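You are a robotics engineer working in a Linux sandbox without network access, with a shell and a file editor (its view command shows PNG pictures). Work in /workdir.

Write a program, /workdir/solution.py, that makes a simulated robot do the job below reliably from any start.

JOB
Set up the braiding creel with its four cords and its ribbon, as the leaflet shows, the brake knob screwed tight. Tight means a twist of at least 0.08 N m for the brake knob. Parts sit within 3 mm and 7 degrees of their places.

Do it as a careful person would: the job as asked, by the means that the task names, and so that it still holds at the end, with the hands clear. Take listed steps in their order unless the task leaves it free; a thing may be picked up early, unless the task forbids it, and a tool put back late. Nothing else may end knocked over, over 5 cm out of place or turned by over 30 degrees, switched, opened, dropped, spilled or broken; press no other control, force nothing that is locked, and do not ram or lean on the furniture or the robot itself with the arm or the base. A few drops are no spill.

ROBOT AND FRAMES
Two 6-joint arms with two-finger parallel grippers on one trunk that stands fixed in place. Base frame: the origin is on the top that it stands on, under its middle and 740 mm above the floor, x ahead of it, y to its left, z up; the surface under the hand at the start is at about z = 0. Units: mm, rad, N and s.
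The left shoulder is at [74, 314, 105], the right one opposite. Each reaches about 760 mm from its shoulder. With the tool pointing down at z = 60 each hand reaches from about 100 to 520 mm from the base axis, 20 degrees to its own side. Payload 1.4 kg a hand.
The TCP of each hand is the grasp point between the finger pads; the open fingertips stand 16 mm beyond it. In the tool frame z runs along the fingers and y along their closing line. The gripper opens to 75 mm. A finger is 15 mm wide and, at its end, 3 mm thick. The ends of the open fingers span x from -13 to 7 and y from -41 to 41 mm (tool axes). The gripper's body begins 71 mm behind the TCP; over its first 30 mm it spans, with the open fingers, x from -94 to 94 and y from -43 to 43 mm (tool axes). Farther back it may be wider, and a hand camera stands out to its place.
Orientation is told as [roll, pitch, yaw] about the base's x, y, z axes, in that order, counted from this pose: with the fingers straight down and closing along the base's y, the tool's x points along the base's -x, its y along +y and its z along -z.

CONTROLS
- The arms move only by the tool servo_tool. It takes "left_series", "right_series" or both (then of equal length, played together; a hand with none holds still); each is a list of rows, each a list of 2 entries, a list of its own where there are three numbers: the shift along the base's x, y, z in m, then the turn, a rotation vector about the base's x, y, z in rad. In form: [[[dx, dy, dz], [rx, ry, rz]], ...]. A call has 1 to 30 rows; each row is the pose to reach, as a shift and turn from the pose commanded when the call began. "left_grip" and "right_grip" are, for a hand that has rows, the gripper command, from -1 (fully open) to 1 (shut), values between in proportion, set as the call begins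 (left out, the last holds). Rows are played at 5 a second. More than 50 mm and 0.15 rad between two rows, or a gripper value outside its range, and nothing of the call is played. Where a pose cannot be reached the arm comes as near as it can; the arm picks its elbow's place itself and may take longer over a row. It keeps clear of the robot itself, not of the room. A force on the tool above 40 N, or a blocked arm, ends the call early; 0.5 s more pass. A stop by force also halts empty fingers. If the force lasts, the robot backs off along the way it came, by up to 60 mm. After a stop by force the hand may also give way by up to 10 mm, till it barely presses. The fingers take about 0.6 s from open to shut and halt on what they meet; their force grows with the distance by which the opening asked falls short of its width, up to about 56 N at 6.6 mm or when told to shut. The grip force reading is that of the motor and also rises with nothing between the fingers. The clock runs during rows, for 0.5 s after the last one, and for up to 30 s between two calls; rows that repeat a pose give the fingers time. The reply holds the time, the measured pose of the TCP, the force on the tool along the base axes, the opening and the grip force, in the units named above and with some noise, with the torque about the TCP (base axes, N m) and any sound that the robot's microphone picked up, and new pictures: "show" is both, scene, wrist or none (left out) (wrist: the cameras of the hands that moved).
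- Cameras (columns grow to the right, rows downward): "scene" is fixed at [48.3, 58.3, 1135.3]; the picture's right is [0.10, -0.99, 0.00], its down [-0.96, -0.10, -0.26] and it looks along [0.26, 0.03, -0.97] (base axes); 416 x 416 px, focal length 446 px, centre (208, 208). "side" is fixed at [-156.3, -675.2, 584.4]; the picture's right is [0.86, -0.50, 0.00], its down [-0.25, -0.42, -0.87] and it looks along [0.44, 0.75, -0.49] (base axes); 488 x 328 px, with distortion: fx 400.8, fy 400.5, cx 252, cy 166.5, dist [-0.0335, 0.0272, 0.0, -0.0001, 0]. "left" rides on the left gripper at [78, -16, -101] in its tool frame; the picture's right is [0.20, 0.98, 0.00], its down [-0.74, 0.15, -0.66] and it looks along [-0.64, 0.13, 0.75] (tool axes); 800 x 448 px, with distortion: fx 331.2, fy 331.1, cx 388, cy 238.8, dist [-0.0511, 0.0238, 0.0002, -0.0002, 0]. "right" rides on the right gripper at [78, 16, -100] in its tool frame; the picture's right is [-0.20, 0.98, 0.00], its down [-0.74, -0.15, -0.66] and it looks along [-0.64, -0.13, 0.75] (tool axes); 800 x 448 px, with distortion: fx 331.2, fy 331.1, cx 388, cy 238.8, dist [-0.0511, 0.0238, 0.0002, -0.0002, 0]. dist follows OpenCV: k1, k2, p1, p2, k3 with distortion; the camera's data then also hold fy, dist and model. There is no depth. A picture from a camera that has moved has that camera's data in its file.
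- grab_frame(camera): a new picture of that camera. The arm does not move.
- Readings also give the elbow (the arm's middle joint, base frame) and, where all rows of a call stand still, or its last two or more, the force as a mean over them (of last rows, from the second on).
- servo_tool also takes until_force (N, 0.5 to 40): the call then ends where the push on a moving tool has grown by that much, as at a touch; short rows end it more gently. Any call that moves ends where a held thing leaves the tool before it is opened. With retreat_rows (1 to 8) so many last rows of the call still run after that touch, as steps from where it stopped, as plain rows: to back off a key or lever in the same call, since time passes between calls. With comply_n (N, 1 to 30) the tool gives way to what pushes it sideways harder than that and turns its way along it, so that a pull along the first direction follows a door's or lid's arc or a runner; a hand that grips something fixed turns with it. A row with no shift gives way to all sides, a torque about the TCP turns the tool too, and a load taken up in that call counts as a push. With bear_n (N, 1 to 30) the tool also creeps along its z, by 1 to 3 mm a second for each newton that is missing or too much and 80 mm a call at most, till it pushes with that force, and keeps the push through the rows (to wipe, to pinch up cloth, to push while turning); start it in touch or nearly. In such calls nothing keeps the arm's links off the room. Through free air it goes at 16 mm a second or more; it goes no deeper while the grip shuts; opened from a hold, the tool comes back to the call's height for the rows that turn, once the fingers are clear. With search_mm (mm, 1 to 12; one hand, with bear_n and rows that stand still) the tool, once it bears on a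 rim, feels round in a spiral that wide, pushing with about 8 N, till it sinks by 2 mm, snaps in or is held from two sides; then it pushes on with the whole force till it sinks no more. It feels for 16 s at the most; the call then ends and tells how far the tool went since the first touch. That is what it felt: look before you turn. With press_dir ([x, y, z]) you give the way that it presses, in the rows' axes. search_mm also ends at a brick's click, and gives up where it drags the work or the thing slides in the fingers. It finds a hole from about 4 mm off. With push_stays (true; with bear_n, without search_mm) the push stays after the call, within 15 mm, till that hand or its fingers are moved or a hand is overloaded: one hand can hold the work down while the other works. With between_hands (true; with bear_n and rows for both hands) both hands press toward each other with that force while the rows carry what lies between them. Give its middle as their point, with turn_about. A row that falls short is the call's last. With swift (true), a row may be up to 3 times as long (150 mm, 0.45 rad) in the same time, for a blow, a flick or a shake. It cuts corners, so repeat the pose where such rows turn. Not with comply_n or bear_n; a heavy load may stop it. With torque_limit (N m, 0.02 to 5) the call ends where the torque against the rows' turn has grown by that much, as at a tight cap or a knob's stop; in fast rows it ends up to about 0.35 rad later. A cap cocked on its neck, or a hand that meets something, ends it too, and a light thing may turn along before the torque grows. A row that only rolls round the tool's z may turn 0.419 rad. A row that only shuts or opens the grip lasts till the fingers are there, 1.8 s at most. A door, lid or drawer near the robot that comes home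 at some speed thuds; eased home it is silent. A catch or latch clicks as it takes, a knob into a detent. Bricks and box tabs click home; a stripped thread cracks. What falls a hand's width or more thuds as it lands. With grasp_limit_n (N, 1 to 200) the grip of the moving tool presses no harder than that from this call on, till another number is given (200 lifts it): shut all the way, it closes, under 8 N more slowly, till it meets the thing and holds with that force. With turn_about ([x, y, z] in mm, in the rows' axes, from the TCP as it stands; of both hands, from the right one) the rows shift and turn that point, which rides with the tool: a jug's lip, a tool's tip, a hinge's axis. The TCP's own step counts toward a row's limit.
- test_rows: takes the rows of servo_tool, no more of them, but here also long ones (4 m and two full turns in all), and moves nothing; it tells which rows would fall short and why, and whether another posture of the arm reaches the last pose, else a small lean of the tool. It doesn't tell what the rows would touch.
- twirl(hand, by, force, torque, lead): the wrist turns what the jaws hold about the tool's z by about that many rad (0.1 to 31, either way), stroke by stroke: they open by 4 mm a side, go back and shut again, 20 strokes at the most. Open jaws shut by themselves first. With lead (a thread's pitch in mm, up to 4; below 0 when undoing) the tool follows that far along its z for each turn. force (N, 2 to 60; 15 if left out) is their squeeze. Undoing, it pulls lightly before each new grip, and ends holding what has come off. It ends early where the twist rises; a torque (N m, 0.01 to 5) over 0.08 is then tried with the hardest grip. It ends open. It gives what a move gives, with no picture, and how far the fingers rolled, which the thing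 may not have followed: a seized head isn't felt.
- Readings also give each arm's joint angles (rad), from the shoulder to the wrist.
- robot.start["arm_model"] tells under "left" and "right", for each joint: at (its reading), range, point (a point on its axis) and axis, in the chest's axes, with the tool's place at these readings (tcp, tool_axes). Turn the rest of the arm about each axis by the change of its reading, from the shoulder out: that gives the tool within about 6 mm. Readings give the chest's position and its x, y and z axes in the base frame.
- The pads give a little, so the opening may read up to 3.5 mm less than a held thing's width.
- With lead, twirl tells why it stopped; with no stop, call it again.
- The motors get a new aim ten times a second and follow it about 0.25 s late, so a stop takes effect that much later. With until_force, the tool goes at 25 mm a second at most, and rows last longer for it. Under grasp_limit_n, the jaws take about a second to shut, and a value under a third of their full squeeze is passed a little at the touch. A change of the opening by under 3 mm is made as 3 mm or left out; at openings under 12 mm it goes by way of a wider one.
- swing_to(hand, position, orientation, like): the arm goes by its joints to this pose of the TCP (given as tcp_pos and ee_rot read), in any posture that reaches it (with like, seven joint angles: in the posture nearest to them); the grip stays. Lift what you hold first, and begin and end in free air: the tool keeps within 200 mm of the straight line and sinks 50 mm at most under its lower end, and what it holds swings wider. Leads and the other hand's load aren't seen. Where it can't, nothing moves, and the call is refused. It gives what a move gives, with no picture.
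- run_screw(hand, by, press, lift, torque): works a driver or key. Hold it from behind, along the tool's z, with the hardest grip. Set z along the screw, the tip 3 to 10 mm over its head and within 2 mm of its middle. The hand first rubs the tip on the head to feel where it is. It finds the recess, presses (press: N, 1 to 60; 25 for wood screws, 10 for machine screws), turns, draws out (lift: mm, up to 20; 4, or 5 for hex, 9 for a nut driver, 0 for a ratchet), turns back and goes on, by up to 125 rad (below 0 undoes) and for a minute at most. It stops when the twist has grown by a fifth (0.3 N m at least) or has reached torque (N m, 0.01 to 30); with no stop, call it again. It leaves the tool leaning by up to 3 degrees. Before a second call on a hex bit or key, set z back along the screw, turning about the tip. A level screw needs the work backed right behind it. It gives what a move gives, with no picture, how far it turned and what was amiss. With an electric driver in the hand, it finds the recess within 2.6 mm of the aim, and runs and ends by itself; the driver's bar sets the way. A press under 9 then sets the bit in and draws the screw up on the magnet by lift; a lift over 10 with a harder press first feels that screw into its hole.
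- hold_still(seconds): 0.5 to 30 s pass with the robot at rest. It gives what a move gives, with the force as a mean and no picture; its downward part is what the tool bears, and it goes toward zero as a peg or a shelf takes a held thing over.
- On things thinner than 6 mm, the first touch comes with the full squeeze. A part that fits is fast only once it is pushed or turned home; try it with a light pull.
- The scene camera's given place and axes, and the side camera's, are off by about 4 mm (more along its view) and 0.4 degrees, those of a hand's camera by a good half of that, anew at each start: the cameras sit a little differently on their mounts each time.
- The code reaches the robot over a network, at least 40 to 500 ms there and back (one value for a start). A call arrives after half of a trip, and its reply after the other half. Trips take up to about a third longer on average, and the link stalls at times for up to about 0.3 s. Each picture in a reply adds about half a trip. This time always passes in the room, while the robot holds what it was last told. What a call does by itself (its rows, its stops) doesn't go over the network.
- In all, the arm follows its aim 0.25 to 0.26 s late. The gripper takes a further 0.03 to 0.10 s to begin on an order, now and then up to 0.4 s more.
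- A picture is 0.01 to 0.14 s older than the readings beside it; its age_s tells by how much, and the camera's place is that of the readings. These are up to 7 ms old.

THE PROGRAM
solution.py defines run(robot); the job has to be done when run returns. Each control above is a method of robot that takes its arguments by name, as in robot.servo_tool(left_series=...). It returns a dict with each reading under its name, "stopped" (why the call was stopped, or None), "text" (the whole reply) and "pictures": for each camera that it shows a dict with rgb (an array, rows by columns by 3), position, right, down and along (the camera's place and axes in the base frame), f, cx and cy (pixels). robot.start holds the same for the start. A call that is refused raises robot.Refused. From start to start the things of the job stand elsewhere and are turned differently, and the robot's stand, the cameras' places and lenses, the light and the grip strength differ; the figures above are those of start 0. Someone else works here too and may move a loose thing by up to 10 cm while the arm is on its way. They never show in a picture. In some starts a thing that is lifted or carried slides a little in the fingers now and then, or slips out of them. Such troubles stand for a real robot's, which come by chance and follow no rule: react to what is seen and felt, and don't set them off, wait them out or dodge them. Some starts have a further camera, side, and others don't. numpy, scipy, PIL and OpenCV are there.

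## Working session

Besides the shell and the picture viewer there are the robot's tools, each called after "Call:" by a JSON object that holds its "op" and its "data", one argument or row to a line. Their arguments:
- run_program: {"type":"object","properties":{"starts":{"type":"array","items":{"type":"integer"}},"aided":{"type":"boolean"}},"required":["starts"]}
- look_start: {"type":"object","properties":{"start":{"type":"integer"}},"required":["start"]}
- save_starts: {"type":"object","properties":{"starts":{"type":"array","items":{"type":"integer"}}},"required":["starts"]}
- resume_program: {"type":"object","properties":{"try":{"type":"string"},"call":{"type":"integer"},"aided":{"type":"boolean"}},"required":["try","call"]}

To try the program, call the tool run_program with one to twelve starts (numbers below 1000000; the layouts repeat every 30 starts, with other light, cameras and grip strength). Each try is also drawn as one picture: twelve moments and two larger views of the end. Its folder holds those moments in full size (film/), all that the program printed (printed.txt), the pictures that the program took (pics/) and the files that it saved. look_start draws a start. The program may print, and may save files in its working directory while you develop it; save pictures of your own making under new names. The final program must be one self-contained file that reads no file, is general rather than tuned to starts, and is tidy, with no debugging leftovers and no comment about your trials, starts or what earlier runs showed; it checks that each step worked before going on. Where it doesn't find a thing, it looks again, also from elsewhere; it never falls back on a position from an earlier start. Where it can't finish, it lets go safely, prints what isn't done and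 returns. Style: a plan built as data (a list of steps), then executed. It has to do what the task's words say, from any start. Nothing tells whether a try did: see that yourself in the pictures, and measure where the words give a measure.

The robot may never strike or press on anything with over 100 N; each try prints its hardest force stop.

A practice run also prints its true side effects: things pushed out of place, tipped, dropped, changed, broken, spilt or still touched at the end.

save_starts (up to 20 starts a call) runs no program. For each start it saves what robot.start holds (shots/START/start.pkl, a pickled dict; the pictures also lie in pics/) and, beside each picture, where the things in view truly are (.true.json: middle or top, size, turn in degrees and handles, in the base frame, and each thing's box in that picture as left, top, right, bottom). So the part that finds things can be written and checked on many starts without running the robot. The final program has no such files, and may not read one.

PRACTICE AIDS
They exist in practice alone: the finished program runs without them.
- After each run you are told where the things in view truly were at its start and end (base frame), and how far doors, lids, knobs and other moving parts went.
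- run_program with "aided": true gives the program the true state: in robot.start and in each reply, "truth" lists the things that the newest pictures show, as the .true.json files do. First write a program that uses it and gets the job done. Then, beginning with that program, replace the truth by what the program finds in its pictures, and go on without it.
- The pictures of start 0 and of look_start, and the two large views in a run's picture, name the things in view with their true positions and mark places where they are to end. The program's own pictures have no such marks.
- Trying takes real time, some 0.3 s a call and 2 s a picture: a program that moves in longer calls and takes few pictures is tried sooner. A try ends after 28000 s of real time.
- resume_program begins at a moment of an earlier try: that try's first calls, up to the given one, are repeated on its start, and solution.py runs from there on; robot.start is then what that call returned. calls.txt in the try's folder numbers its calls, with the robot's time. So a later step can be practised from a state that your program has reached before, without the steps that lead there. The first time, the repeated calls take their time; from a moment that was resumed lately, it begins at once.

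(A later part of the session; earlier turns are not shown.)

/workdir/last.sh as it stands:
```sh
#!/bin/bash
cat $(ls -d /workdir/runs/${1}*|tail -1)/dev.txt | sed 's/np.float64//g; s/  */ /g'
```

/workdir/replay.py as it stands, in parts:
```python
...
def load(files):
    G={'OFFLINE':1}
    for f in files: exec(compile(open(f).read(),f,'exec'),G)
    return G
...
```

Call:
{"op": "run_program", "data": {
  "starts": [97,99,103,104,110,112],
  "aided": true
}}

```text
start 97: the program ran to its end; ended at 1656 s after 750 calls; force stops 0; side effects: none; picture: runs/031_start97/film.png
truly, at the start (base frame, mm): creel base middle [340.0, 160.0, 61.0], turned 0.0 degrees; creel spindle middle [446.0, 493.0, 51.0], turned 20.0 degrees; cord bobbin middle [524.0, 362.0, 25.0], turned -162.0 degrees; creel spindle middle [395.0, 265.0, 51.0], turned -173.0 degrees; cord bobbin middle [222.0, 370.0, 34.0], turned -15.0 degrees; creel spindle middle [391.0, 440.0, 19.0], turned -178.0 degrees; cord bobbin middle [262.0, 449.0, 34.0], turned 34.0 degrees; creel spindle middle [377.0, 49.0, 51.0], turned 151.0 degrees; cord bobbin middle [304.0, 325.0, 34.0], turned 151.0 degrees; ribbon bobbin middle [267.0, -317.0, 18.0], turned 0.0 degrees; brake disc middle [423.0, -272.0, 15.0], turned 161.0 degrees; guide comb middle [410.0, -175.0, 36.0], turned -90.0 degrees; brake knob middle [274.0, -229.0, 20.0], turned -73.0 degrees; blue work board middle [340.0, 100.0, 13.0], turned -90.0 degrees; leaflet middle [615.0, 100.0, 133.0], turned -90.0 degrees; purple work board middle [500.0, 165.0, -182.0], turned -90.0 degrees
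truly, at the end (base frame, mm): creel base middle [340.0, 160.0, 61.0], turned 0.0 degrees; creel spindle middle [274.0, 201.0, 59.0], turned -30.0 degrees; cord bobbin middle [227.0, 149.0, 68.0], turned 166.0 degrees; creel spindle middle [406.0, 200.0, 59.0], turned 166.0 degrees; cord bobbin middle [273.0, 200.0, 68.0], turned -106.0 degrees; creel spindle middle [228.0, 148.0, 59.0], turned 128.0 degrees; cord bobbin middle [452.0, 148.0, 68.0], turned -15.0 degrees; creel spindle middle [452.0, 148.0, 59.0], turned 176.0 degrees; cord bobbin middle [405.0, 200.0, 68.0], turned 132.0 degrees; ribbon bobbin middle [340.0, 175.0, 82.0], turned 86.0 degrees; brake disc middle [340.0, 174.0, 97.0], turned -134.0 degrees; guide comb middle [339.0, 108.0, 60.0], turned 180.0 degrees; brake knob middle [340.0, 175.0, 113.0], turned -44.0 degrees; napkin middle [275.0, 663.0, 19.0], its own corners [[280.0, 776.0, 1.0], [317.0, 684.0, 1.0], [235.0, 569.0, 1.0], [190.0, 722.0, 1.0]], 33% lying open
Looking again: the brake knob is not where it was
Looking again: the brake knob does not go in
Looking again: the knob does not get tight
The creel is set up.

start 99: the program ran to its end; ended at 1014 s after 495 calls; force stops 0; side effects: none; picture: runs/031_start99/film.png
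truly, at the start (base frame, mm): creel base middle [390.0, 110.0, 61.0], turned 0.0 degrees; creel spindle middle [463.0, 441.0, 51.0], turned 163.0 degrees; cord bobbin middle [528.0, 395.0, 34.0], turned -106.0 degrees; creel spindle middle [421.0, 214.0, 51.0], turned 47.0 degrees; cord bobbin middle [331.0, 410.0, 34.0], turned -76.0 degrees; creel spindle middle [457.0, 398.0, 51.0], turned -78.0 degrees; cord bobbin middle [272.0, 258.0, 34.0], turned -54.0 degrees; creel spindle middle [502.0, 191.0, 33.0], turned 157.0 degrees; cord bobbin middle [345.0, 250.0, 34.0], turned -90.0 degrees; ribbon bobbin middle [295.0, -228.0, 18.0], turned 107.0 degrees; brake disc middle [517.0, -199.0, 15.0], turned 78.0 degrees; guide comb middle [460.0, -225.0, 36.0], turned -90.0 degrees; brake knob middle [445.0, -337.0, 20.0], turned -143.0 degrees; napkin middle [325.0, 613.0, 19.0], its own corners [[330.0, 726.0, 1.0], [367.0, 634.0, 1.0], [285.0, 519.0, 1.0], [240.0, 672.0, 1.0]], 33% lying open; blue work board middle [390.0, 50.0, 13.0], turned -90.0 degrees; leaflet middle [670.0, 58.0, 133.0], turned -90.0 degrees
truly, at the end (base frame, mm): creel base middle [390.0, 110.0, 61.0], turned 0.0 degrees; creel spindle middle [323.0, 151.0, 59.0], turned 114.0 degrees; cord bobbin middle [279.0, 99.0, 68.0], turned -158.0 degrees; creel spindle middle [502.0, 98.0, 59.0], turned 20.0 degrees; cord bobbin middle [503.0, 98.0, 68.0], turned -148.0 degrees; creel spindle middle [456.0, 150.0, 59.0], turned -114.0 degrees; cord bobbin middle [455.0, 151.0, 68.0], turned -58.0 degrees; creel spindle middle [278.0, 98.0, 59.0], turned -77.0 degrees; cord bobbin middle [323.0, 152.0, 68.0], turned -105.0 degrees; ribbon bobbin middle [390.0, 125.0, 82.0], turned 122.0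 degrees; brake disc middle [391.0, 125.0, 97.0], turned 123.0 degrees; guide comb middle [389.0, 57.0, 60.0], turned 180.0 degrees; brake knob middle [390.0, 125.0, 113.0], turned -61.0 degrees; napkin middle [325.0, 613.0, 19.0], its own corners [[330.0, 726.0, 1.0], [367.0, 634.0, 1.0], [285.0, 519.0, 1.0], [240.0, 672.0, 1.0]], 33% lying open
The creel is set up.

start 103: the program ran to its end; ended at 2334 s after 865 calls; force stops 0; side effects: none; picture: runs/031_start103/film.png
truly, at the start (base frame, mm): creel base middle [390.0, 110.0, 61.0], turned 0.0 degrees; creel spindle middle [439.0, 473.0, 51.0], turned -158.0 degrees; cord bobbin middle [561.0, 397.0, 32.0], turned -130.0 degrees; creel spindle middle [526.0, -35.0, 51.0], turned 119.0 degrees; cord bobbin middle [351.0, 347.0, 34.0], turned -30.0 degrees; creel spindle middle [480.0, 418.0, 51.0], turned -147.0 degrees; cord bobbin middle [323.0, 421.0, 34.0], turned 153.0 degrees; creel spindle middle [539.0, 178.0, 17.0], turned 60.0 degrees; cord bobbin middle [333.0, 247.0, 34.0], turned 38.0 degrees; ribbon bobbin middle [313.0, -271.0, 18.0], turned -134.0 degrees; brake disc middle [319.0, -388.0, 15.0], turned -38.0 degrees; guide comb middle [460.0, -225.0, 36.0], turned -90.0 degrees; brake knob middle [509.0, -288.0, 20.0], turned -122.0 degrees; napkin middle [325.0, 613.0, 19.0], its own corners [[330.0, 726.0, 1.0], [367.0, 634.0, 1.0], [285.0, 519.0, 1.0], [240.0, 672.0, 1.0]], 33% lying open; blue work board middle [390.0, 50.0, 13.0], turned -90.0 degrees; leaflet middle [664.0, 58.0, 133.0], turned -90.0 degrees
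truly, at the end (base frame, mm): creel base middle [373.0, 128.0, 61.0], turned -3.0 degrees; creel spindle middle [560.0, 90.0, 11.0], turned -167.0 degrees; cord bobbin middle [561.0, 397.0, 31.0], turned -129.0 degrees; creel spindle middle [440.0, 164.0, 59.0], turned -3.0 degrees; cord bobbin middle [351.0, 347.0, 34.0], turned -30.0 degrees; creel spindle middle [483.0, 109.0, 59.0], turned 21.0 degrees; cord bobbin middle [323.0, 421.0, 34.0], turned 153.0 degrees; creel spindle middle [260.0, 122.0, 59.0], turned 8.0 degrees; cord bobbin middle [321.0, -50.0, 34.0], turned 11.0 degrees; ribbon bobbin middle [373.0, 143.0, 82.0], turned -124.0 degrees; brake disc middle [373.0, 143.0, 97.0], turned 47.0 degrees; guide comb middle [460.0, -225.0, 36.0], turned -90.0 degrees; brake knob middle [373.0, 142.0, 113.0], turned -43.0 degrees; napkin middle [325.0, 613.0, 19.0], its own corners [[330.0, 726.0, 1.0], [367.0, 634.0, 1.0], [285.0, 519.0, 1.0], [240.0, 672.0, 1.0]], 33% lying open
Looking again: the left arm was stopped: stopped in row 5 (left hand): the held thing left the tool; the commanded pose is now the measured one
Looking again: the spindle does not sit in its place
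Looking again: the fingers did not close on the spindle
Looking again: no way to bring a spindle to its place
Looking again: no way to bring a spindle to its place
Not done: the four spindles in their holes; the four cord bobbins on the spindles; the comb in its slot

start 104: the program ran to its end; ended at 1260 s after 568 calls; force stops 0; side effects: none; picture: runs/031_start104/film.png
truly, at the start (base frame, mm): creel base middle [290.0, 160.0, 61.0], turned 0.0 degrees; creel spindle middle [459.0, 463.0, 42.0], turned -23.0 degrees; cord bobbin middle [343.0, 463.0, 34.0], turned 163.0 degrees; creel spindle middle [249.0, 267.0, 19.0], turned -77.0 degrees; cord bobbin middle [153.0, 388.0, 34.0], turned -126.0 degrees; creel spindle middle [469.0, 413.0, 42.0], turned 90.0 degrees; cord bobbin middle [229.0, 399.0, 34.0], turned 92.0 degrees; creel spindle middle [352.0, 43.0, 51.0], turned -43.0 degrees; cord bobbin middle [245.0, 300.0, 34.0], turned -90.0 degrees; ribbon bobbin middle [195.0, -240.0, 18.0], turned -169.0 degrees; brake disc middle [338.0, -283.0, 15.0], turned 109.0 degrees; guide comb middle [360.0, -175.0, 36.0], turned -90.0 degrees; brake knob middle [317.0, -210.0, 20.0], turned 159.0 degrees; napkin middle [225.0, 663.0, 19.0], its own corners [[230.0, 776.0, 1.0], [267.0, 684.0, 1.0], [185.0, 569.0, 1.0], [140.0, 722.0, 1.0]], 33% lying open; leaflet middle [577.0, 59.0, 133.0], turned -90.0 degrees; blue work board middle [290.0, 100.0, 13.0], turned -90.0 degrees
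truly, at the end (base frame, mm): creel base middle [290.0, 160.0, 61.0], turned 0.0 degrees; creel spindle middle [223.0, 200.0, 59.0], turned -76.0 degrees; cord bobbin middle [356.0, 201.0, 68.0], turned 113.0 degrees; creel spindle middle [178.0, 148.0, 59.0], turned -12.0 degrees; cord bobbin middle [177.0, 148.0, 68.0], turned 83.0 degrees; creel spindle middle [355.0, 200.0, 59.0], turned 65.0 degrees; cord bobbin middle [223.0, 200.0, 68.0], turned 35.0 degrees; creel spindle middle [401.0, 148.0, 59.0], turned -25.0 degrees; cord bobbin middle [402.0, 148.0, 68.0], turned -92.0 degrees; ribbon bobbin middle [290.0, 176.0, 82.0], turned -65.0 degrees; brake disc middle [290.0, 175.0, 97.0], turned -131.0 degrees; guide comb middle [289.0, 107.0, 60.0], turned 180.0 degrees; brake knob middle [290.0, 175.0, 113.0], turned -122.0 degrees; napkin middle [225.0, 663.0, 19.0], its own corners [[230.0, 776.0, 1.0], [267.0, 684.0, 1.0], [185.0, 569.0, 1.0], [140.0, 722.0, 1.0]], 33% lying open; blue work board middle [290.0, 100.0, 13.0], turned -90.0 degrees
Looking again: the right arm was stopped: stopped in row 4 (right hand): the held thing left the tool; the commanded pose is now the measured one
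Looking again: the right arm was stopped: it fell short
The creel is set up.

start 110: the program ran to its end; ended at 1051 s after 480 calls; force stops 0; side effects: none; picture: runs/031_start110/film.png
truly, at the start (base frame, mm): creel base middle [340.0, 110.0, 61.0], turned 0.0 degrees; creel spindle middle [437.0, 381.0, 51.0], turned -12.0 degrees; cord bobbin middle [427.0, 436.0, 34.0], turned 167.0 degrees; creel spindle middle [355.0, 11.0, 51.0], turned 138.0 degrees; cord bobbin middle [220.0, 302.0, 34.0], turned 144.0 degrees; creel spindle middle [495.0, 367.0, 51.0], turned 134.0 degrees; cord bobbin middle [211.0, 219.0, 34.0], turned -79.0 degrees; creel spindle middle [530.0, 270.0, 10.0], turned 95.0 degrees; cord bobbin middle [295.0, 250.0, 34.0], turned -90.0 degrees; ribbon bobbin middle [355.0, -341.0, 18.0], turned 12.0 degrees; brake disc middle [294.0, -204.0, 15.0], turned -137.0 degrees; guide comb middle [410.0, -225.0, 36.0], turned -90.0 degrees; brake knob middle [429.0, -363.0, 20.0], turned 177.0 degrees; blue work board middle [340.0, 50.0, 13.0], turned -90.0 degrees; leaflet middle [615.0, 50.0, 133.0], turned -90.0 degrees; napkin middle [275.0, 613.0, 19.0], its own corners [[280.0, 726.0, 1.0], [317.0, 634.0, 1.0], [235.0, 519.0, 1.0], [190.0, 672.0, 1.0]], 33% lying open
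truly, at the end (base frame, mm): creel base middle [340.0, 110.0, 61.0], turned 0.0 degrees; creel spindle middle [406.0, 150.0, 59.0], turned -57.0 degrees; cord bobbin middle [407.0, 150.0, 68.0], turned 131.0 degrees; creel spindle middle [451.0, 98.0, 59.0], turned 150.0 degrees; cord bobbin middle [227.0, 98.0, 68.0], turned 64.0 degrees; cord bobbin middle [274.0, 150.0, 68.0], turned -48.0 degrees; cord bobbin middle [450.0, 98.0, 68.0], turned -106.0 degrees; ribbon bobbin middle [340.0, 124.0, 82.0], turned 118.0 degrees; brake disc middle [339.0, 126.0, 97.0], turned -85.0 degrees; guide comb middle [339.0, 57.0, 60.0], turned -180.0 degrees; brake knob middle [340.0, 125.0, 113.0], turned -91.0 degrees; napkin middle [275.0, 613.0, 19.0], its own corners [[280.0, 726.0, 1.0], [317.0, 634.0, 1.0], [235.0, 519.0, 1.0], [190.0, 672.0, 1.0]], 33% lying open
The creel is set up.

start 112: the program ran to its end; ended at 1808 s after 759 calls; force stops 0; side effects: none; picture: runs/031_start112/film.png
truly, at the start (base frame, mm): creel base middle [390.0, 160.0, 61.0], turned 0.0 degrees; creel spindle middle [484.0, 493.0, 51.0], turned 60.0 degrees; cord bobbin middle [572.0, 460.0, 29.0], turned -70.0 degrees; creel spindle middle [459.0, 57.0, 51.0], turned -2.0 degrees; cord bobbin middle [423.0, 533.0, 34.0], turned -91.0 degrees; creel spindle middle [579.0, 352.0, 10.0], turned -86.0 degrees; cord bobbin middle [357.0, 462.0, 34.0], turned 166.0 degrees; creel spindle middle [322.0, 38.0, 51.0], turned -123.0 degrees; cord bobbin middle [345.0, 300.0, 34.0], turned -90.0 degrees; ribbon bobbin middle [402.0, -339.0, 18.0], turned -104.0 degrees; brake disc middle [313.0, -240.0, 15.0], turned 28.0 degrees; guide comb middle [460.0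, -175.0, 36.0], turned -90.0 degrees; brake knob middle [529.0, -224.0, 20.0], turned -1.0 degrees; napkin middle [325.0, 663.0, 19.0], its own corners [[330.0, 776.0, 1.0], [367.0, 684.0, 1.0], [285.0, 569.0, 1.0], [240.0, 722.0, 1.0]], 33% lying open; blue work board middle [390.0, 100.0, 13.0], turned -90.0 degrees
truly, at the end (base frame, mm): creel base middle [389.0, 160.0, 61.0], turned 0.0 degrees; creel spindle middle [502.0, 148.0, 59.0], turned 24.0 degrees; cord bobbin middle [278.0, 147.0, 68.0], turned -101.0 degrees; creel spindle middle [323.0, 200.0, 59.0], turned 11.0 degrees; cord bobbin middle [455.0, 201.0, 68.0], turned -133.0 degrees; creel spindle middle [277.0, 148.0, 59.0], turned -63.0 degrees; cord bobbin middle [323.0, 200.0, 68.0], turned 127.0 degrees; creel spindle middle [455.0, 200.0, 59.0], turned -87.0 degrees; cord bobbin middle [501.0, 148.0, 68.0], turned -138.0 degrees; ribbon bobbin middle [389.0, 176.0, 82.0], turned -48.0 degrees; brake disc middle [390.0, 175.0, 97.0], turned 91.0 degrees; guide comb middle [389.0, 107.0, 60.0], turned -180.0 degrees; brake knob middle [389.0, 175.0, 113.0], turned 64.0 degrees; napkin middle [325.0, 663.0, 19.0], its own corners [[330.0, 776.0, 1.0], [367.0, 684.0, 1.0], [285.0, 569.0, 1.0], [240.0, 722.0, 1.0]], 33% lying open
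Looking again: the brake disc is not where it was
Looking again: the spindle is not where it was
Looking again: the cord bobbin does not go in
The creel is set up.
```

```bash
cd /workdir; for s in 97 99 103; do echo "## $s"; ./last.sh "031*start$s" | grep "^===" | cut -c1-150 | grep -v "entered.*calls [0-9]\b\|entered.*calls 1[0-2]\b" ; done
```

```text
## 97
===== survey #39 47s leaflet [178. -60. -0.]
===== #39 ribbon bobbin R t0 p56 r17/3 c3.6 [ -73 -476 9]>[ -65 -205 9] 3s
===== #55 ribbon bobbin L t8 p56 r12/-6 c0.3 [ -65 -207 9]>[ 0 15 73] seat 0s
===== #83 brake disc R t0 p38 r35/24 c3.9 [ 83 -431 9]>[ -5 -205 9] 2s
===== #99 brake disc L t8 p38 r6/-6 c0.5 [ -6 -206 9]>[ 0 15 91] seat 1s
===== #128 brake knob R t0 p32 r-3/-20 c2.8 [ -65 -388 9]>[ -65 -160 9] 1s
===== TROUBLE #131 the brake knob is not where it was
===== survey #167 32s leaflet [178. -60. -0.]
===== #167 brake knob L t-8 p32 r-115/102 c3.5 [ -49 -311 9]>[ 0 15 102] seat 0s
===== TROUBLE #263 the brake knob does not go in
=== entered #263 brake knob calls 83 inject [0. 0. 0.]
===== survey #310 33s leaflet [178. -60. -0.]
===== #310 brake knob L t-8 p32 r111/102 c4.0 [ -50 -311 9]>[ 0 15 102] seat 0s
===== TROUBLE #409 the knob does not get tight
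===== survey #445 37s leaflet [178. -60. -0.]
===== #445 brake knob L t8 p32 r8/8 c0.2 [ 0 15 105]>[ 0 15 102] seat 0s
===== TROUBLE #475 the left arm was stopped: stopped in row 16 (left hand): the torque grew by the amount asked; the commanded pose is now the measure
===== #480 brake knob L t8 p32 r8/8 c0.2 [ 0 15 102]>[ 0 15 102] seat 0s
===== TROUBLE #488 the left arm was stopped: stopped in row 4 (left hand): the torque grew by the amount asked; the commanded pose is now the measured
===== #493 spindle L t16 p10 r-3/6 c0.2 [ 37 -110 9]>[112 -12 17] seat 1s
===== #514 spindle L t8 p10 r6/1 c0.0 [ 55 105 9]>[66 40 17] seat 1s
===== #535 spindle L t16 p10 r-6/-6 c0.2 [106 333 9]>[-66 40 17] seat 1s
===== #557 spindle L t-98 p10 r-105/23 c10.3 [ 54 239 23]>[ -44 -172 24] 50s
===== #572 spindle L t-60 p10 r27/-68 c8.2 [ -45 -173 24]>[ -5 -160 9] 7s
===== #588 spindle L t8 p10 r1/-4 c0.1 [ -2 -158 9]>[-112 -12 17] seat 0s
===== #610 cord bobbin L t16 p44 r-2/6 c0.2 [-78 289 9]>[112 -12 43] seat 2s
===== #635 cord bobbin L t16 p44 r-2/1 c0.2 [-36 165 9]>[66 40 43] seat 1s
===== #659 cord bobbin L t8 p44 r34/-6 c0.1 [-118 209 9]>[-66 40 43] seat 0s
===== #684 cord bobbin L t24 p44 r-20/-4 c0.4 [184 202 0]>[-112 -12 43] seat 1s
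===== #710 comb R t24 p8 r-80/58 c1.4 [ 71 -334 9]>[ 0 -52 33] seat 0s
=== entered #737 comb calls 17 inject [0. 0. 0.]
## 99
===== survey #39 51s leaflet [182. -52. -0.]
===== #39 ribbon bobbin L t32 p56 r20/-2 c1.2 [ -94 -337 10]>[ 0 15 73] seat 2s
===== #65 brake disc R t8 p38 r-1/-7 c3.6 [ 127 -308 9]>[ -5 -160 9] 2s
===== #84 brake disc L t8 p38 r2/-2 c0.7 [ -6 -162 9]>[ 0 15 91] seat 1s
===== #110 brake knob R t0 p32 r2/-1 c3.7 [ 55 -446 9]>[ -65 -160 9] 1s
===== #129 brake knob L t8 p32 r-7/-2 c0.7 [ -68 -159 9]>[ 0 15 102] seat 0s
===== TROUBLE #213 the left arm was stopped: stopped in row 20 (left hand): the torque grew by the amount asked; the commanded pose is now the measure
===== #218 brake knob L t8 p32 r-2/-2 c1.4 [ 0 15 102]>[ 0 15 102] seat 0s
===== TROUBLE #227 the left arm was stopped: stopped in row 3 (left hand): the torque grew by the amount asked; the commanded pose is now the measured
===== #232 spindle L t24 p10 r-3/-20 c0.4 [ 31 104 9]>[112 -12 17] seat 2s
===== #256 spindle L t16 p10 r5/5 c0.2 [ 67 288 9]>[66 40 17] seat 1s
===== #281 spindle L t16 p10 r-2/-1 c0.2 [ 73 331 9]>[-66 40 17] seat 0s
===== #305 spindle L t-60 p10 r105/-87 c8.3 [109 118 13]>[ 55 -160 9] 10s
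===== #323 spindle R t16 p10 r3/2 c0.2 [ 59 -159 9]>[-112 -12 17] seat 1s
=== entered #349 spindle calls 15 inject [0. 0. 0.]
===== #354 cord bobbin L t24 p44 r5/-20 c0.4 [-59 300 9]>[112 -12 43] seat 2s
===== #385 cord bobbin L t16 p44 r-1/5 c0.2 [-118 147 9]>[66 40 43] seat 1s
===== #410 cord bobbin L t8 p44 r-5/-1 c0.0 [-45 140 9]>[-66 40 43] seat 1s
===== #434 cord bobbin L t16 p44 r-5/-3 c0.2 [138 285 9]>[-112 -12 43] seat 1s
===== #460 comb R t16 p8 r-84/50 c0.9 [ 70 -334 9]>[ 0 -52 33] seat 0s
## 103
===== survey #59 64s leaflet [177. -51. 0.]
===== #59 ribbon bobbin R t32 p56 r-37/7 c1.5 [ -77 -380 9]>[ 0 15 73] seat 2s
=== entered #107 ribbon bobbin calls 39 inject [0. 0. 0.]
===== #113 brake disc R t0 p38 r2/-2 c4.2 [ -71 -497 9]>[ -65 -160 9] 4s
===== #130 brake disc L t8 p38 r7/-2 c0.9 [ -64 -159 9]>[ 0 15 91] seat 1s
===== #160 brake knob R t8 p32 r2/-32 c4.4 [ 119 -398 9]>[ -5 -115 9] 2s
===== #179 brake knob L t8 p32 r-2/-2 c1.4 [ -6 -114 9]>[ 0 15 102] seat 0s
===== TROUBLE #193 the left arm was stopped: stopped in row 5 (left hand): the held thing left the tool; the commanded pose is now the measured one
===== TROUBLE #196 the brake knob has left the fingers
===== survey #238 42s leaflet [178. -51. -0.]
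===== #238 brake knob L t8 p32 r2/-2 c1.2 [ -4 -115 9]>[ 0 15 102] seat 0s
===== TROUBLE #324 the left arm was stopped: stopped in row 21 (left hand): the torque grew by the amount asked; the commanded pose is now the measure
===== #329 brake knob L t8 p32 r-2/-2 c3.0 [ 0 15 102]>[ 0 15 102] seat 0s
===== TROUBLE #338 the left arm was stopped: stopped in row 3 (left hand): the torque grew by the amount asked; the commanded pose is now the measured
===== #343 spindle L t24 p10 r3/-20 c0.4 [ 49 363 9]>[112 -12 17] seat 3s
===== #364 spindle L t16 p10 r-7/5 c0.2 [ 90 308 9]>[66 40 17] seat 2s
===== #388 spindle R t32 p10 r2/-1 c0.8 [ 136 -144 9]>[-66 40 17] seat 3s
===== #412 spindle L t122 p10 r-36/-111 c13.1 [121 99 28]>[ -44 -103 24] 53s
===== #433 spindle L t-60 p10 r93/-103 c9.4 [ -43 -104 24]>[ -5 -160 9] 60s
===== #452 spindle R t16 p10 r7/1 c0.2 [ -2 -159 9]>[-112 -12 17] seat 1s
===== TROUBLE #482 the spindle does not sit in its place
===== survey #621 105s leaflet [178. -51. -0.]
===== #621 spindle L t24 p10 r3/-17 c0.4 [-112 -25 18]>[116 -11 17] seat 2s
===== TROUBLE #631 the fingers did not close on the spindle
===== survey #688 58s leaflet [178. -51. -0.]
===== #688 spindle L t-88 p24 r61/21 c9.9 [56 63 48]>[ -44 -172 24] 94s
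===== #708 spindle L t-60 p10 r24/-103 c8.4 [ -43 -171 24]>[ -5 -160 9] 19s
===== #724 spindle L t16 p10 r2/6 c0.2 [ -3 -159 9]>[94 -1 17] seat 2s
===== #746 spindle L t88 p10 r22/-84 c10.6 [-65 97 24]>[ -44 -148 24] 48s
===== #762 spindle L t-60 p10 r97/-102 c9.6 [ -42 -146 24]>[ -5 -160 9] 64s
===== #781 spindle L t16 p10 r2/1 c0.2 [ -2 -162 9]>[51 54 17] seat 1s
===== #804 cord bobbin L t8 p44 r-3/7 c0.0 [-57 137 9]>[ -65 -160 9] 4s
===== TROUBLE #818 no way to bring a spindle to its place
===== survey #863 47s leaflet [178. -51. -0.]
===== TROUBLE #863 no way to bring a spindle to its place
```

```bash
cd /workdir && for s in 104 110 112; do echo "## $s"; ./last.sh "031*start$s" | grep "^===" | cut -c1-150 | grep -v "entered.*calls [0-9]\b\|entered.*calls 1[0-2]\b" ; done
```

```text
## 104
===== survey #39 45s leaflet [ 191. -100. -0.]
===== #39 ribbon bobbin R t32 p56 r91/5 c2.1 [ -95 -399 9]>[ 0 15 73] seat 2s
===== #64 brake disc R t0 p38 r43/3 c3.9 [ 48 -442 9]>[ -5 -205 9] 3s
===== #80 brake disc L t8 p38 r-3/-2 c0.6 [ -5 -206 9]>[ 0 15 91] seat 1s
===== #106 brake knob R t24 p32 r21/9 c3.1 [ 28 -369 9]>[ -5 -160 9] 1s
===== TROUBLE #118 the right arm was stopped: stopped in row 4 (right hand): the held thing left the tool; the commanded pose is now the measured one
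===== TROUBLE #121 the brake knob has left the fingers
===== survey #157 34s leaflet [ 191. -100. -0.]
===== #157 brake knob R t24 p32 r21/8 c3.1 [ 29 -369 9]>[ -5 -160 9] 1s
===== #173 brake knob L t8 p32 r-6/-2 c0.0 [ -6 -163 9]>[ 0 15 102] seat 0s
===== TROUBLE #250 the left arm was stopped: stopped in row 19 (left hand): the torque grew by the amount asked; the commanded pose is now the measure
===== #255 brake knob L t8 p32 r-2/-2 c0.0 [ 0 15 102]>[ 0 15 102] seat 0s
===== TROUBLE #263 the left arm was stopped: stopped in row 3 (left hand): the torque grew by the amount asked; the commanded pose is now the measured
===== #268 spindle L t8 p10 r-6/-6 c0.0 [ 62 -116 9]>[112 -12 17] seat 1s
===== #289 spindle L t8 p10 r-6/3 c0.0 [179 253 0]>[66 40 17] seat 1s
===== #311 spindle L t8 p10 r-5/0 c0.1 [169 303 0]>[-66 40 17] seat 0s
===== #334 cord bobbin L t0 p44 r-24/0 c0.1 [-45 140 9]>[ -65 -160 9] 3s
===== #349 spindle L t-110 p10 r18/70 c13.4 [ 0 117 24]>[ 76 -148 24] 35s
===== #363 spindle L t-60 p10 r91/66 c12.1 [ 75 -148 24]>[ -5 -205 9] 47s
===== #378 spindle L t8 p10 r-3/6 c0.0 [ -7 -206 9]>[-112 -12 17] seat 0s
===== #400 cord bobbin L t16 p44 r1/-6 c0.2 [ -66 -161 10]>[112 -12 43] seat 2s
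===== #424 cord bobbin L t8 p44 r4/3 c0.0 [ 53 303 9]>[66 40 43] seat 1s
===== #448 cord bobbin L t8 p44 r-4/0 c0.1 [-61 238 9]>[-66 40 43] seat 0s
===== #473 cord bobbin L t8 p44 r52/6 c0.3 [-137 227 9]>[-112 -12 43] seat 0s
===== #500 comb R t16 p8 r-74/64 c0.9 [ 70 -334 9]>[ 0 -52 33] seat 0s
===== TROUBLE #502 the right arm was stopped: it fell short
===== survey #532 8s leaflet [ 191. -100. -0.]
===== #532 comb R t16 p8 r-74/64 c0.9 [ 70 -334 9]>[ 0 -52 33] seat 0s
## 110
===== survey #39 47s leaflet [178. -60. -0.]
===== #39 ribbon bobbin R t32 p56 r38/-5 c1.6 [ 15 -450 9]>[ 0 15 73] seat 1s
=== entered #63 ribbon bobbin calls 15 inject [0. 0. 0.]
===== #69 brake disc R t0 p38 r-6/-4 c3.5 [ -46 -313 9]>[ -65 -205 9] 2s
===== #84 brake disc L t8 p38 r2/2 c0.6 [ -66 -205 9]>[ 0 15 91] seat 1s
===== #113 brake knob R t8 p32 r6/2 c3.0 [ 89 -472 9]>[ -65 -160 9] 0s
===== #129 brake knob L t8 p32 r-1/2 c0.0 [ -64 -159 9]>[ 0 15 102] seat 0s
===== TROUBLE #214 the left arm was stopped: stopped in row 19 (left hand): the torque grew by the amount asked; the commanded pose is now the measure
===== #219 brake knob L t8 p32 r2/2 c0.1 [ 0 15 102]>[ 0 15 102] seat 0s
===== TROUBLE #227 the left arm was stopped: stopped in row 3 (left hand): the torque grew by the amount asked; the commanded pose is now the measured
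===== #232 spindle L t16 p10 r3/-3 c0.2 [ 15 -98 9]>[112 -12 17] seat 1s
===== #253 spindle L t8 p10 r5/-6 c0.0 [ 97 271 9]>[66 40 17] seat 1s
===== #274 spindle L t16 p10 r-7/5 c0.2 [155 257 9]>[-66 40 17] seat 1s
===== #296 spindle L t122 p10 r12/-105 c13.1 [148 154 16]>[ -44 -103 24] 43s
===== #311 spindle L t-60 p10 r103/-104 c9.8 [ -45 -104 24]>[ 55 -160 9] 50s
===== #329 spindle L t16 p10 r2/6 c0.2 [ 55 -160 9]>[-112 -12 17] seat 1s
===== #350 cord bobbin L t16 p44 r-2/-2 c0.2 [-45 140 9]>[112 -12 43] seat 2s
===== #374 cord bobbin L t16 p44 r1/9 c0.2 [ 87 326 9]>[66 40 43] seat 1s
===== #398 cord bobbin L t8 p44 r-30/5 c0.1 [-129 109 9]>[-66 40 43] seat 1s
===== #422 cord bobbin L t8 p44 r31/5 c0.2 [-120 192 9]>[-112 -12 43] seat 0s
===== #447 comb R t16 p8 r-84/53 c0.9 [ 70 -334 9]>[ 0 -52 33] seat 0s
## 112
===== survey #45 61s leaflet [185. -48. -0.]
===== #45 ribbon bobbin R t0 p56 r18/38 c4.0 [ 12 -498 9]>[ -65 -205 9] 4s
===== #63 ribbon bobbin L t8 p56 r7/6 c0.3 [ -65 -206 10]>[ 0 15 73] seat 0s
===== #89 brake disc R t8 p38 r5/12 c3.8 [ -76 -399 9]>[ -65 -205 9] 4s
===== TROUBLE #92 the brake disc is not where it was
===== survey #134 48s leaflet [185. -48. -0.]
===== #134 brake disc R t0 p38 r-2/11 c4.0 [ -40 -462 9]>[ -65 -205 9] 3s
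===== #150 brake disc L t8 p38 r7/6 c0.6 [ -65 -208 9]>[ 0 15 91] seat 1s
===== #176 brake knob R t16 p32 r0/-3 c3.4 [ 140 -383 9]>[ -5 -160 9] 1s
===== #196 brake knob L t8 p32 r-2/6 c0.5 [ -5 -161 9]>[ 0 15 102] seat 0s
===== TROUBLE #273 the left arm was stopped: stopped in row 20 (left hand): the torque grew by the amount asked; the commanded pose is now the measure
===== #278 brake knob L t8 p32 r6/6 c1.1 [ 0 15 102]>[ 0 15 102] seat 0s
===== TROUBLE #287 the left arm was stopped: stopped in row 3 (left hand): the torque grew by the amount asked; the commanded pose is now the measured
===== #292 spindle L t16 p10 r1/4 c0.2 [ 94 333 9]>[112 -12 17] seat 1s
=== entered #317 spindle calls 15 inject [0. 0. 0.]
===== #322 spindle L t8 p10 r-5/0 c0.1 [ -68 -122 9]>[66 40 17] seat 1s
===== #344 spindle L t16 p10 r3/6 c0.2 [ 69 -103 9]>[-66 40 17] seat 1s
===== #367 spindle L t110 p10 r-5/-105 c11.3 [147 191 15]>[ -44 -148 24] 55s
===== TROUBLE #372 the spindle is not where it was
===== survey #414 47s leaflet [185. -48. -0.]
===== #414 spindle L t110 p10 r-5/-105 c11.4 [147 191 15]>[ -44 -148 24] 47s
===== #431 spindle L t-60 p10 r94/-78 c9.0 [ -40 -149 24]>[ -5 -160 9] 51s
===== #450 spindle L t16 p10 r-3/5 c0.2 [ -1 -159 9]>[-112 -12 17] seat 1s
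===== #472 cord bobbin L t24 p44 r3/-25 c0.4 [-45 139 9]>[112 -12 43] seat 2s
===== #496 cord bobbin L t16 p44 r-5/0 c0.2 [ 33 373 9]>[66 40 43] seat 1s
===== #523 cord bobbin L t8 p44 r-4/5 c0.0 [-33 302 9]>[-66 40 43] seat 0s
===== #548 cord bobbin L t42 p44 r-3/6 c2.5 [176 300 5]>[-112 -12 43] seat 2s
===== TROUBLE #640 the cord bobbin does not go in
=== entered #640 cord bobbin calls 82 inject [0. 0. 0.]
===== survey #684 25s leaflet [186. -48. -0.]
===== #684 cord bobbin L t42 p44 r-16/6 c2.4 [168 296 6]>[-112 -12 43] seat 2s
===== #710 comb R t32 p8 r-84/54 c2.0 [ 71 -335 9]>[ 0 -52 33] seat 0s
=== entered #746 comb calls 24 inject [0. 0. 0.]
```

```bash
cd /workdir && cat seg.sh; ./seg.sh "031*start103" 452 490 | cut -c1-190; cat tt.py
```

```text
#!/bin/bash
# seg.sh RUN from to : log lines between two call numbers, shortened
./last.sh $1 | python -c "
import sys,re
a,b=int(sys.argv[1]),int(sys.argv[2]); n=0
for l in sys.stdin:
    m=re.search(r'#(\d+)',l)
    if m: n=int(m.group(1))
    if a<=n<=b:
        l=re.sub(r' M \[[^\]]*\]','',l); l=re.sub(r'w ([\d.]+) [-\d.]+',r'w\1',l); l=l.replace('locate ','loc ').replace('cord bobbin','bo').replace('ribbon bobbin','ri').replace('spindle','sp').replace('[ ','[').replace(' ]',']').replace(',','')
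        l=re.sub(r'\[([-\d.]+ [-\d.]+ [-\d.]+) ([-\d.]+) ([-\d.]+) ([-\d.]+)\]',lambda m:'[%s|%d %d %d]'%(m.group(1),*[round(float(x)) for x in m.groups()[1:]]),l)
        print(l.strip()[:170])
" $2 $3
look l #452 [-1. -0. -0.|1 0 -2] 479/569
loc sp 0.87 [2.9 1.1 0.1|0 2 0] [-2.1 -158.9 9.1] err [-0. 0.1 0.1] tilt 0/0
===== #452 sp R t16 p10 r7/1 c0.2 [-2 -159 9]>[-112 -12 17] seat 1s
look r #456 [-1.1 -0.5 0.3|-1 0 1] 458/535
loc sp 0.88 [-1. -0.1 0.8|0 0 0] [-3.1 -159. 9.9] err [-1. 0. 0.9] tilt 0/0
#457 miss [0. -0.4 1.6|6 -6 2] F [-0.1 -0.6 2.0] w25.8
look r #458 [0.1 -0.4 0.2|-1 1 -2] 430/498
loc sp 0.87 [-0.5 0.1 0.4|0 0 0] [-2.6 -158.9 9.5] err [-0.5 0.2 0.5] tilt 0/0
#459 miss [-0.2 -0.9 2.6|0 1 -3] F [0.2 0.1 0.5] w25.8
#460 miss [0.3 -0.4 1.5|3 -1 0] F [0.5 0.5 0.1] w25.8
#461 grip F [0.2 -0.4 3.4] w8.8
look r #462 [0. -0.3 0.|1 0 -1] 443/512 held 81/95 [-2.5 -159.1 9.5]err [-0.5 0.9 0.5] tilt 1/0
loc sp 0.83 [0. -0.1 0.1|1 0 0] [-2.5 -159.2 9.6] err [-0.5 0.8 0.6] tilt 1/0
loc sp 0.83 [0.3 0.2 0.1|10 -11 0] [-2.2 -158.9 9.6] err [-0.6 0.6 0.6] tilt 1/1
regard [-2.5 -159. 9.5] err [-0.4 0.9 0.5] tilt 1/0
look r #465 [0.8 -0.3 1.|-3 0 2] 479/554 held 72/95 [-112.2 -11.7 45.4]err [-0. 0.5 0.4] tilt 1/0
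loc sp 0.73 [0.3 0.2 -0.4|0 1 0] [-112. -11.5 45.] err [0.3 0.7 -0.] tilt 1/0
loc sp 0.72 [0.5 0.8 -1.1|7 4 0] [-111.7 -11. 44.3] err [0.6 1. -0.7] tilt 1/1
regard [-112.2 -11.7 45.2] err [0.1 0.5 0.2] tilt 1/0
#466 miss [-0.5 -1. -1.2|-5 6 5] F [1.2 2.4 0.5] w8.8 [-113. -13.3 40.7]
#467 miss [0.1 -0.5 1.3|0 3 2] F [2.7 2.2 0.0] w8.8 [-112.2 -12.5 40.3]
look r #468 [-0.3 -0.2 -0.1|0 2 2] 481/561 held 73/95 [-112.9 -12.6 40.]err [0.3 0.4 1.] tilt 1/0
loc sp 0.74 [0.3 0.2 -0.4|1 1 0] [-112.7 -12.4 39.7] err [0.5 0.6 0.7] tilt 1/0
loc sp 0.72 [0.5 0.8 -1.1|6 5 0] [-112.5 -11.8 39.] err [0.9 1. 0.] tilt 1/1
regard [-112.6 -12.6 40.1] err [0.6 0.4 1.1] tilt 1/0
#469 miss [0.6 -0.4 -1.1|-2 -5 -2] F [1.2 2.2 0.5] w8.8 [-111.1 -12.5 35.9]
#470 miss [0.4 -1.1 -2.3|-3 3 0] F [0.7 1.5 1.4] w8.8 [-111.8 -13.3 32.6]
#471 miss [-0.2 0.1 2.9|6 -3 2] F [1.0 2.3 -0.3] w8.8 [-112. -11.5 26.9]
=== entered #471 sp calls 9 inject [0. 0. 0.]
#472 miss [0.7 -0.8 0.9|6 -2 -5] F [0.2 0.0 -0.3] w8.8 [-111.1 -12.4 20.7]
#473 miss [-0.3 0.5 3.5|6 -2 0] F [-0.3 0.8 1.0] w8.8 [-112.2 -11.1 19.1]
#474 grip F [-1.2 -1.2 0.0] w25.8 [-114.6 -8.3 16.8]
look r #476 UNPLACED [0. 0. 0.|0 0 0] 250/567
look l #480 [0.5 0.1 -0.4|-1 0 -1] 463/715
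look l #482 UNPLACED [0. 0. 0.|0 0 0] 186/410
===== TROUBLE #482 the sp does not sit in its place
look l #485 [-0.7 -0. -0.3|-2 -5 0] 336/480
look l #487 [-0.4 -0.3 -0.2|0 -4 0] 300/360
look l #489 [0.7 0.1 -0.8|1 4 0] 275/362
import pickle,sys,glob
L=pickle.load(open(sorted(glob.glob('/workdir/runs/'+sys.argv[1]+'*'))[-1]+'/log.pkl','rb'))
a,b=int(sys.argv[2]),int(sys.argv[3]); names=sys.argv[4].split(',')
B=[t for t in L[0][2]['truth'] if t['name']=='creel base'][0]['centre']
for i in range(a,b+1):
    r=L[i][2]
    if isinstance(r,dict) and r.get('truth') and r.get('pictures'):
        print(i,r['time'],'; '.join('%s %s t%s y%s'%(t['name'].split()[-1][:4],[round(t['centre'][0]-B[0],1),round(t['centre'][1]-B[1],1),t['centre'][2]],t.get('tilt'),t['yaw']) for t in r['truth'] if any(n in t['name'] for n in names)))
```

```bash
cd /workdir && python tt.py "031*start103" 467 483 base,spindle | cut -c1-260; cat show.py; python - <<'E'
import pickle,numpy as np
np.set_printoptions(precision=3,suppress=True,linewidth=200)
L=pickle.load(open('/workdir/runs/031_start103/log.pkl','rb'))
for i in range(470,480):
    n,kw,r=L[i]
    print(i,n,{k:(v if 'series' not in k else (len(v),np.round(v[0],4).tolist(),np.round(v[-1],4).tolist())) for k,v in kw.items()})
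    print('    ',r['time'],r['right_tcp_pos'],r['right_ee_rot'],r['right_contact_force'],r['right_width'],r['right_joint angles'])
E
```

```text
468 1137.7 base [0.0, 0.0, 61.0] t0 y0.0; spin [112.0, -12.0, 59.0] t0 y129.0; spin [-65.0, 40.0, 59.0] t0 y151.0; spin [67.0, 40.0, 59.0] t0 y-171.0; spin [-113.0, -13.0, 81.0] t1 y74.0
476 1148.3 base [6.0, -6.0, 61.0] t0 y3.0; spin [111.0, -15.0, 59.0] t1 y135.0; spin [-23.0, 87.0, 19.0] t97 y122.0; spin [63.0, -19.0, 43.0] t97 y-118.0; spin [-116.0, -30.0, 59.0] t0 y106.0
480 1164.4 base [4.0, -7.0, 61.0] t0 y4.0; spin [170.0, -20.0, 11.0] t99 y-167.0; spin [-23.0, 87.0, 19.0] t97 y122.0; spin [21.0, 8.0, 43.0] t97 y-23.0; spin [-111.0, -26.0, 60.0] t3 y22.0
482 1169.9 base [4.0, -7.0, 61.0] t0 y4.0; spin [170.0, -20.0, 11.0] t99 y-167.0; spin [-23.0, 87.0, 19.0] t97 y122.0; spin [21.0, 8.0, 43.0] t97 y-23.0; spin [-111.0, -26.0, 60.0] t3 y22.0
# usage: show.py RUN n1,n2,... [k] [cols] : replays a run and draws those looks with the model's edges
import sys,io,contextlib
from replay import *
run=sys.argv[1]; want=[int(a) for a in sys.argv[2].split(',')]; k=float(sys.argv[3]) if len(sys.argv)>3 else 1; cols=int(sys.argv[4]) if len(sys.argv)>4 else 2
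G=load([rundir(run)+'/solution.py']); keepraw(G); ims=[]; B=G['Bench']; l0=B.look
def look(s,arm,*a,**kw):
    v=l0(s,arm,*a,**kw)
    if v.n in want:
        w,h=v.size/k; box=None if k<=1 else (388-w/2,250-h/2,388+w/2,250+h/2)
        ims.append(draw(v,s.bodies,s.bodies,k,box,label=v.n)[::-1,::-1].copy())
    return v
B.look=look
with contextlib.redirect_stdout(io.StringIO()): play(G,run,max(want)+1)
mont(ims,'v/a.png',cols)
470 servo_tool {'right_series': (2, [[-0.0003, 0.0003, -0.0111], [-0.0114, 0.0252, 0.0258]], [[-0.0003, 0.0003, -0.0111], [-0.0114, 0.0252, 0.0258]])}
     1140.0 [272.7, 91.8, 106.1] [0.049, -0.281, 0.988] [0.7, 1.5, 1.4] 8.8 [1.056, 0.604, 0.0, 1.101, 1.152, 1.541, 0.065]
471 servo_tool {'right_series': (4, [[-0.001, 0.0, 0.0054], [0.0157, -0.0153, -0.0083]], [[0.0, 0.0003, -0.0004], [0.0136, -0.0239, -0.0246]])}
     1141.4 [272.3, 92.8, 100.3] [0.047, -0.292, 0.988] [1.0, 2.3, -0.3] 8.8 [1.059, 0.592, 0.0, 1.145, 1.11, 1.545, 0.066]
472 servo_tool {'right_series': (3, [[0.0007, -0.0006, -0.0213], [-0.0344, 0.0303, -0.0022]], [[0.0021, -0.0012, -0.0249], [-0.0423, 0.0237, -0.0058]])}
     1142.6 [273.1, 92.5, 93.3] [0.047, -0.289, 0.981] [0.2, 0.0, -0.3] 8.8 [1.058, 0.593, 0.0, 1.169, 1.087, 1.546, 0.073]
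473 servo_tool {'right_series': (3, [[-0.0025, 0.001, -0.0016], [0.0046, 0.001, 0.0298]], [[-0.0029, 0.0013, -0.0042], [0.0016, 0.0021, 0.0325]])}
     1143.8 [272.1, 93.7, 91.7] [0.047, -0.289, 0.988] [-0.3, 0.8, 1.0] 8.8 [1.059, 0.595, 0.0, 1.175, 1.079, 1.545, 0.07]
474 servo_tool {'right_grip': 0.31199999999999994, 'right_series': (5, [[0.0, 0.0, 0.0], [0.0, 0.0, 0.0]], [[0.0, 0.0, 0.0], [0.0, 0.0, 0.0]])}
     1145.6 [270.1, 96.0, 89.5] [0.056, -0.291, 0.995] [-1.2, -1.2, 0.0] 25.8 [1.063, 0.597, 0.0, 1.18, 1.07, 1.534, 0.065]
475 servo_tool {'right_series': (6, [[0.0003, 0.0027, 0.0143], [0.018, 0.0052, -0.0079]], [[0.0053, 0.0001, 0.0422], [0.0169, 0.0022, -0.0068]])}
     1147.5 [272.2, 95.8, 126.4] [0.058, -0.299, 0.993] [-1.6, -2.2, -1.3] 25.8 [1.058, 0.614, 0.0, 1.005, 1.222, 1.532, 0.061]
476 servo_tool {'show': 'wrist', 'right_series': (1, [[0.0, 0.0, 0.0], [0.0, 0.0, 0.0]], [[0.0, 0.0, 0.0], [0.0, 0.0, 0.0]])}
     1148.3 [272.1, 95.5, 126.3] [0.058, -0.297, 0.993] [-2.0, -2.5, -1.0] 25.8 [1.058, 0.614, 0.0, 1.005, 1.223, 1.532, 0.061]
477 servo_tool {'right_series': (30, [[-0.0044, -0.0001, 0.0334], [0.0759, -0.0374, -0.0023]], [[-0.1261, -0.5506, 0.0881], [-0.0366, 0.0072, -2.1064]])}
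     1157.2 [154.4, -463.7, 211.4] [0.014, -0.293, -1.105] [0.5, -0.1, 1.8] 25.8 [-1.058, -0.347, 0.0, 1.745, 1.449, 1.571, 0.044]
478 servo_tool {'right_series': (3, [[-0.016, 0.0018, -0.0021], [0.0029, 0.0024, -0.0752]], [[-0.0312, 0.005, -0.0044], [0.0059, 0.0045, -0.1504]])}
     1158.5 [121.1, -457.6, 208.0] [0.012, -0.279, -1.253] [0.4, -0.2, 0.6] 25.8 [-1.211, -0.41, 0.0, 1.796, 1.475, 1.571, 0.04]
479 servo_tool {'left_series': (22, [[0.0226, 0.0061, 0.0026], [0.0035, 0.0023, -0.0903]], [[0.1531, -0.3723, -0.0452], [-0.1098, 0.2588, -1.5316]])}
     1163.6 [120.4, -456.4, 207.5] [0.011, -0.279, -1.255] [0.4, -0.8, 0.9] 25.8 [-1.211, -0.414, 0.0, 1.801, 1.475, 1.571, 0.042]
```

```bash
cd /workdir && cat > jolt.py <<'E'
# lists every change of the base's true pose in all aided runs
import pickle,glob,sys,re,numpy as np
for d in sorted(glob.glob('/workdir/runs/0[2-9]*')):
    if d.split('/')[-1][:3]<(sys.argv[1] if len(sys.argv)>1 else '024'): continue
    try: L=pickle.load(open(d+'/log.pkl','rb')); txt=open(d+'/dev.txt').read()
    except Exception: continue
    steps=[(int(m.group(1)),m.group(2)) for m in re.finditer(r'===== #(\d+) (.*)',txt)]
    last=None;li=0
    for i,(n,kw,r) in enumerate(L):
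        if isinstance(r,dict) and r.get('truth') and r.get('pictures'):
            b=[t for t in r['truth'] if t['name']=='creel base']
            if b:
                p=np.r_[b[0]['centre'],b[0]['yaw']]
                if last is not None and np.abs(p-last).max()>1.5:
                    st=[s for k,s in steps if k<=li]
                    print(d.split('/')[-1],li,i,p-last,re.sub(' +',' ',st[-1])[:80] if st else '')
                last=p;li=i
E
python jolt.py 024; ls runs/031_start103/pics | sed -n '/^47[0-9]\|^48[0-2]/p'
```

```text
025_start31 335 343 [2. 3. 0. 0.] cord bobbin L t16 p44 r0/6 c0.2 [-45 140 9]>[112 -12 43] seat 1s
025_start31 345 350 [0. 3. 0. 0.] cord bobbin L t8 p44 r1/1 c0.1 [ 72 319 9]>[66 40 43] seat 0s
026_start31 15 17 [2. 2. 0. 0.] 
030_start82 357 379 [-18.   7.   0.   4.] spindle L t-68 p10 r91/-53 c4.9 [ -42 -149 24]>[-112 -12 17] seat 13s
031_start103 468 476 [ 6. -6.  0.  3.] spindle R t16 p10 r7/1 c0.2 [ -2 -159 9]>[-112 -12 17] seat 1s
031_start103 476 480 [-2. -1.  0.  1.] spindle R t16 p10 r7/1 c0.2 [ -2 -159 9]>[-112 -12 17] seat 1s
031_start103 629 636 [-21.  25.   0.  -7.] spindle L t24 p10 r3/-17 c0.4 [-112 -25 18]>[116 -11 17] seat 2s
474_left.json
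474_left.png
477_left.json
477_left.png
481_left.json
481_left.png
```

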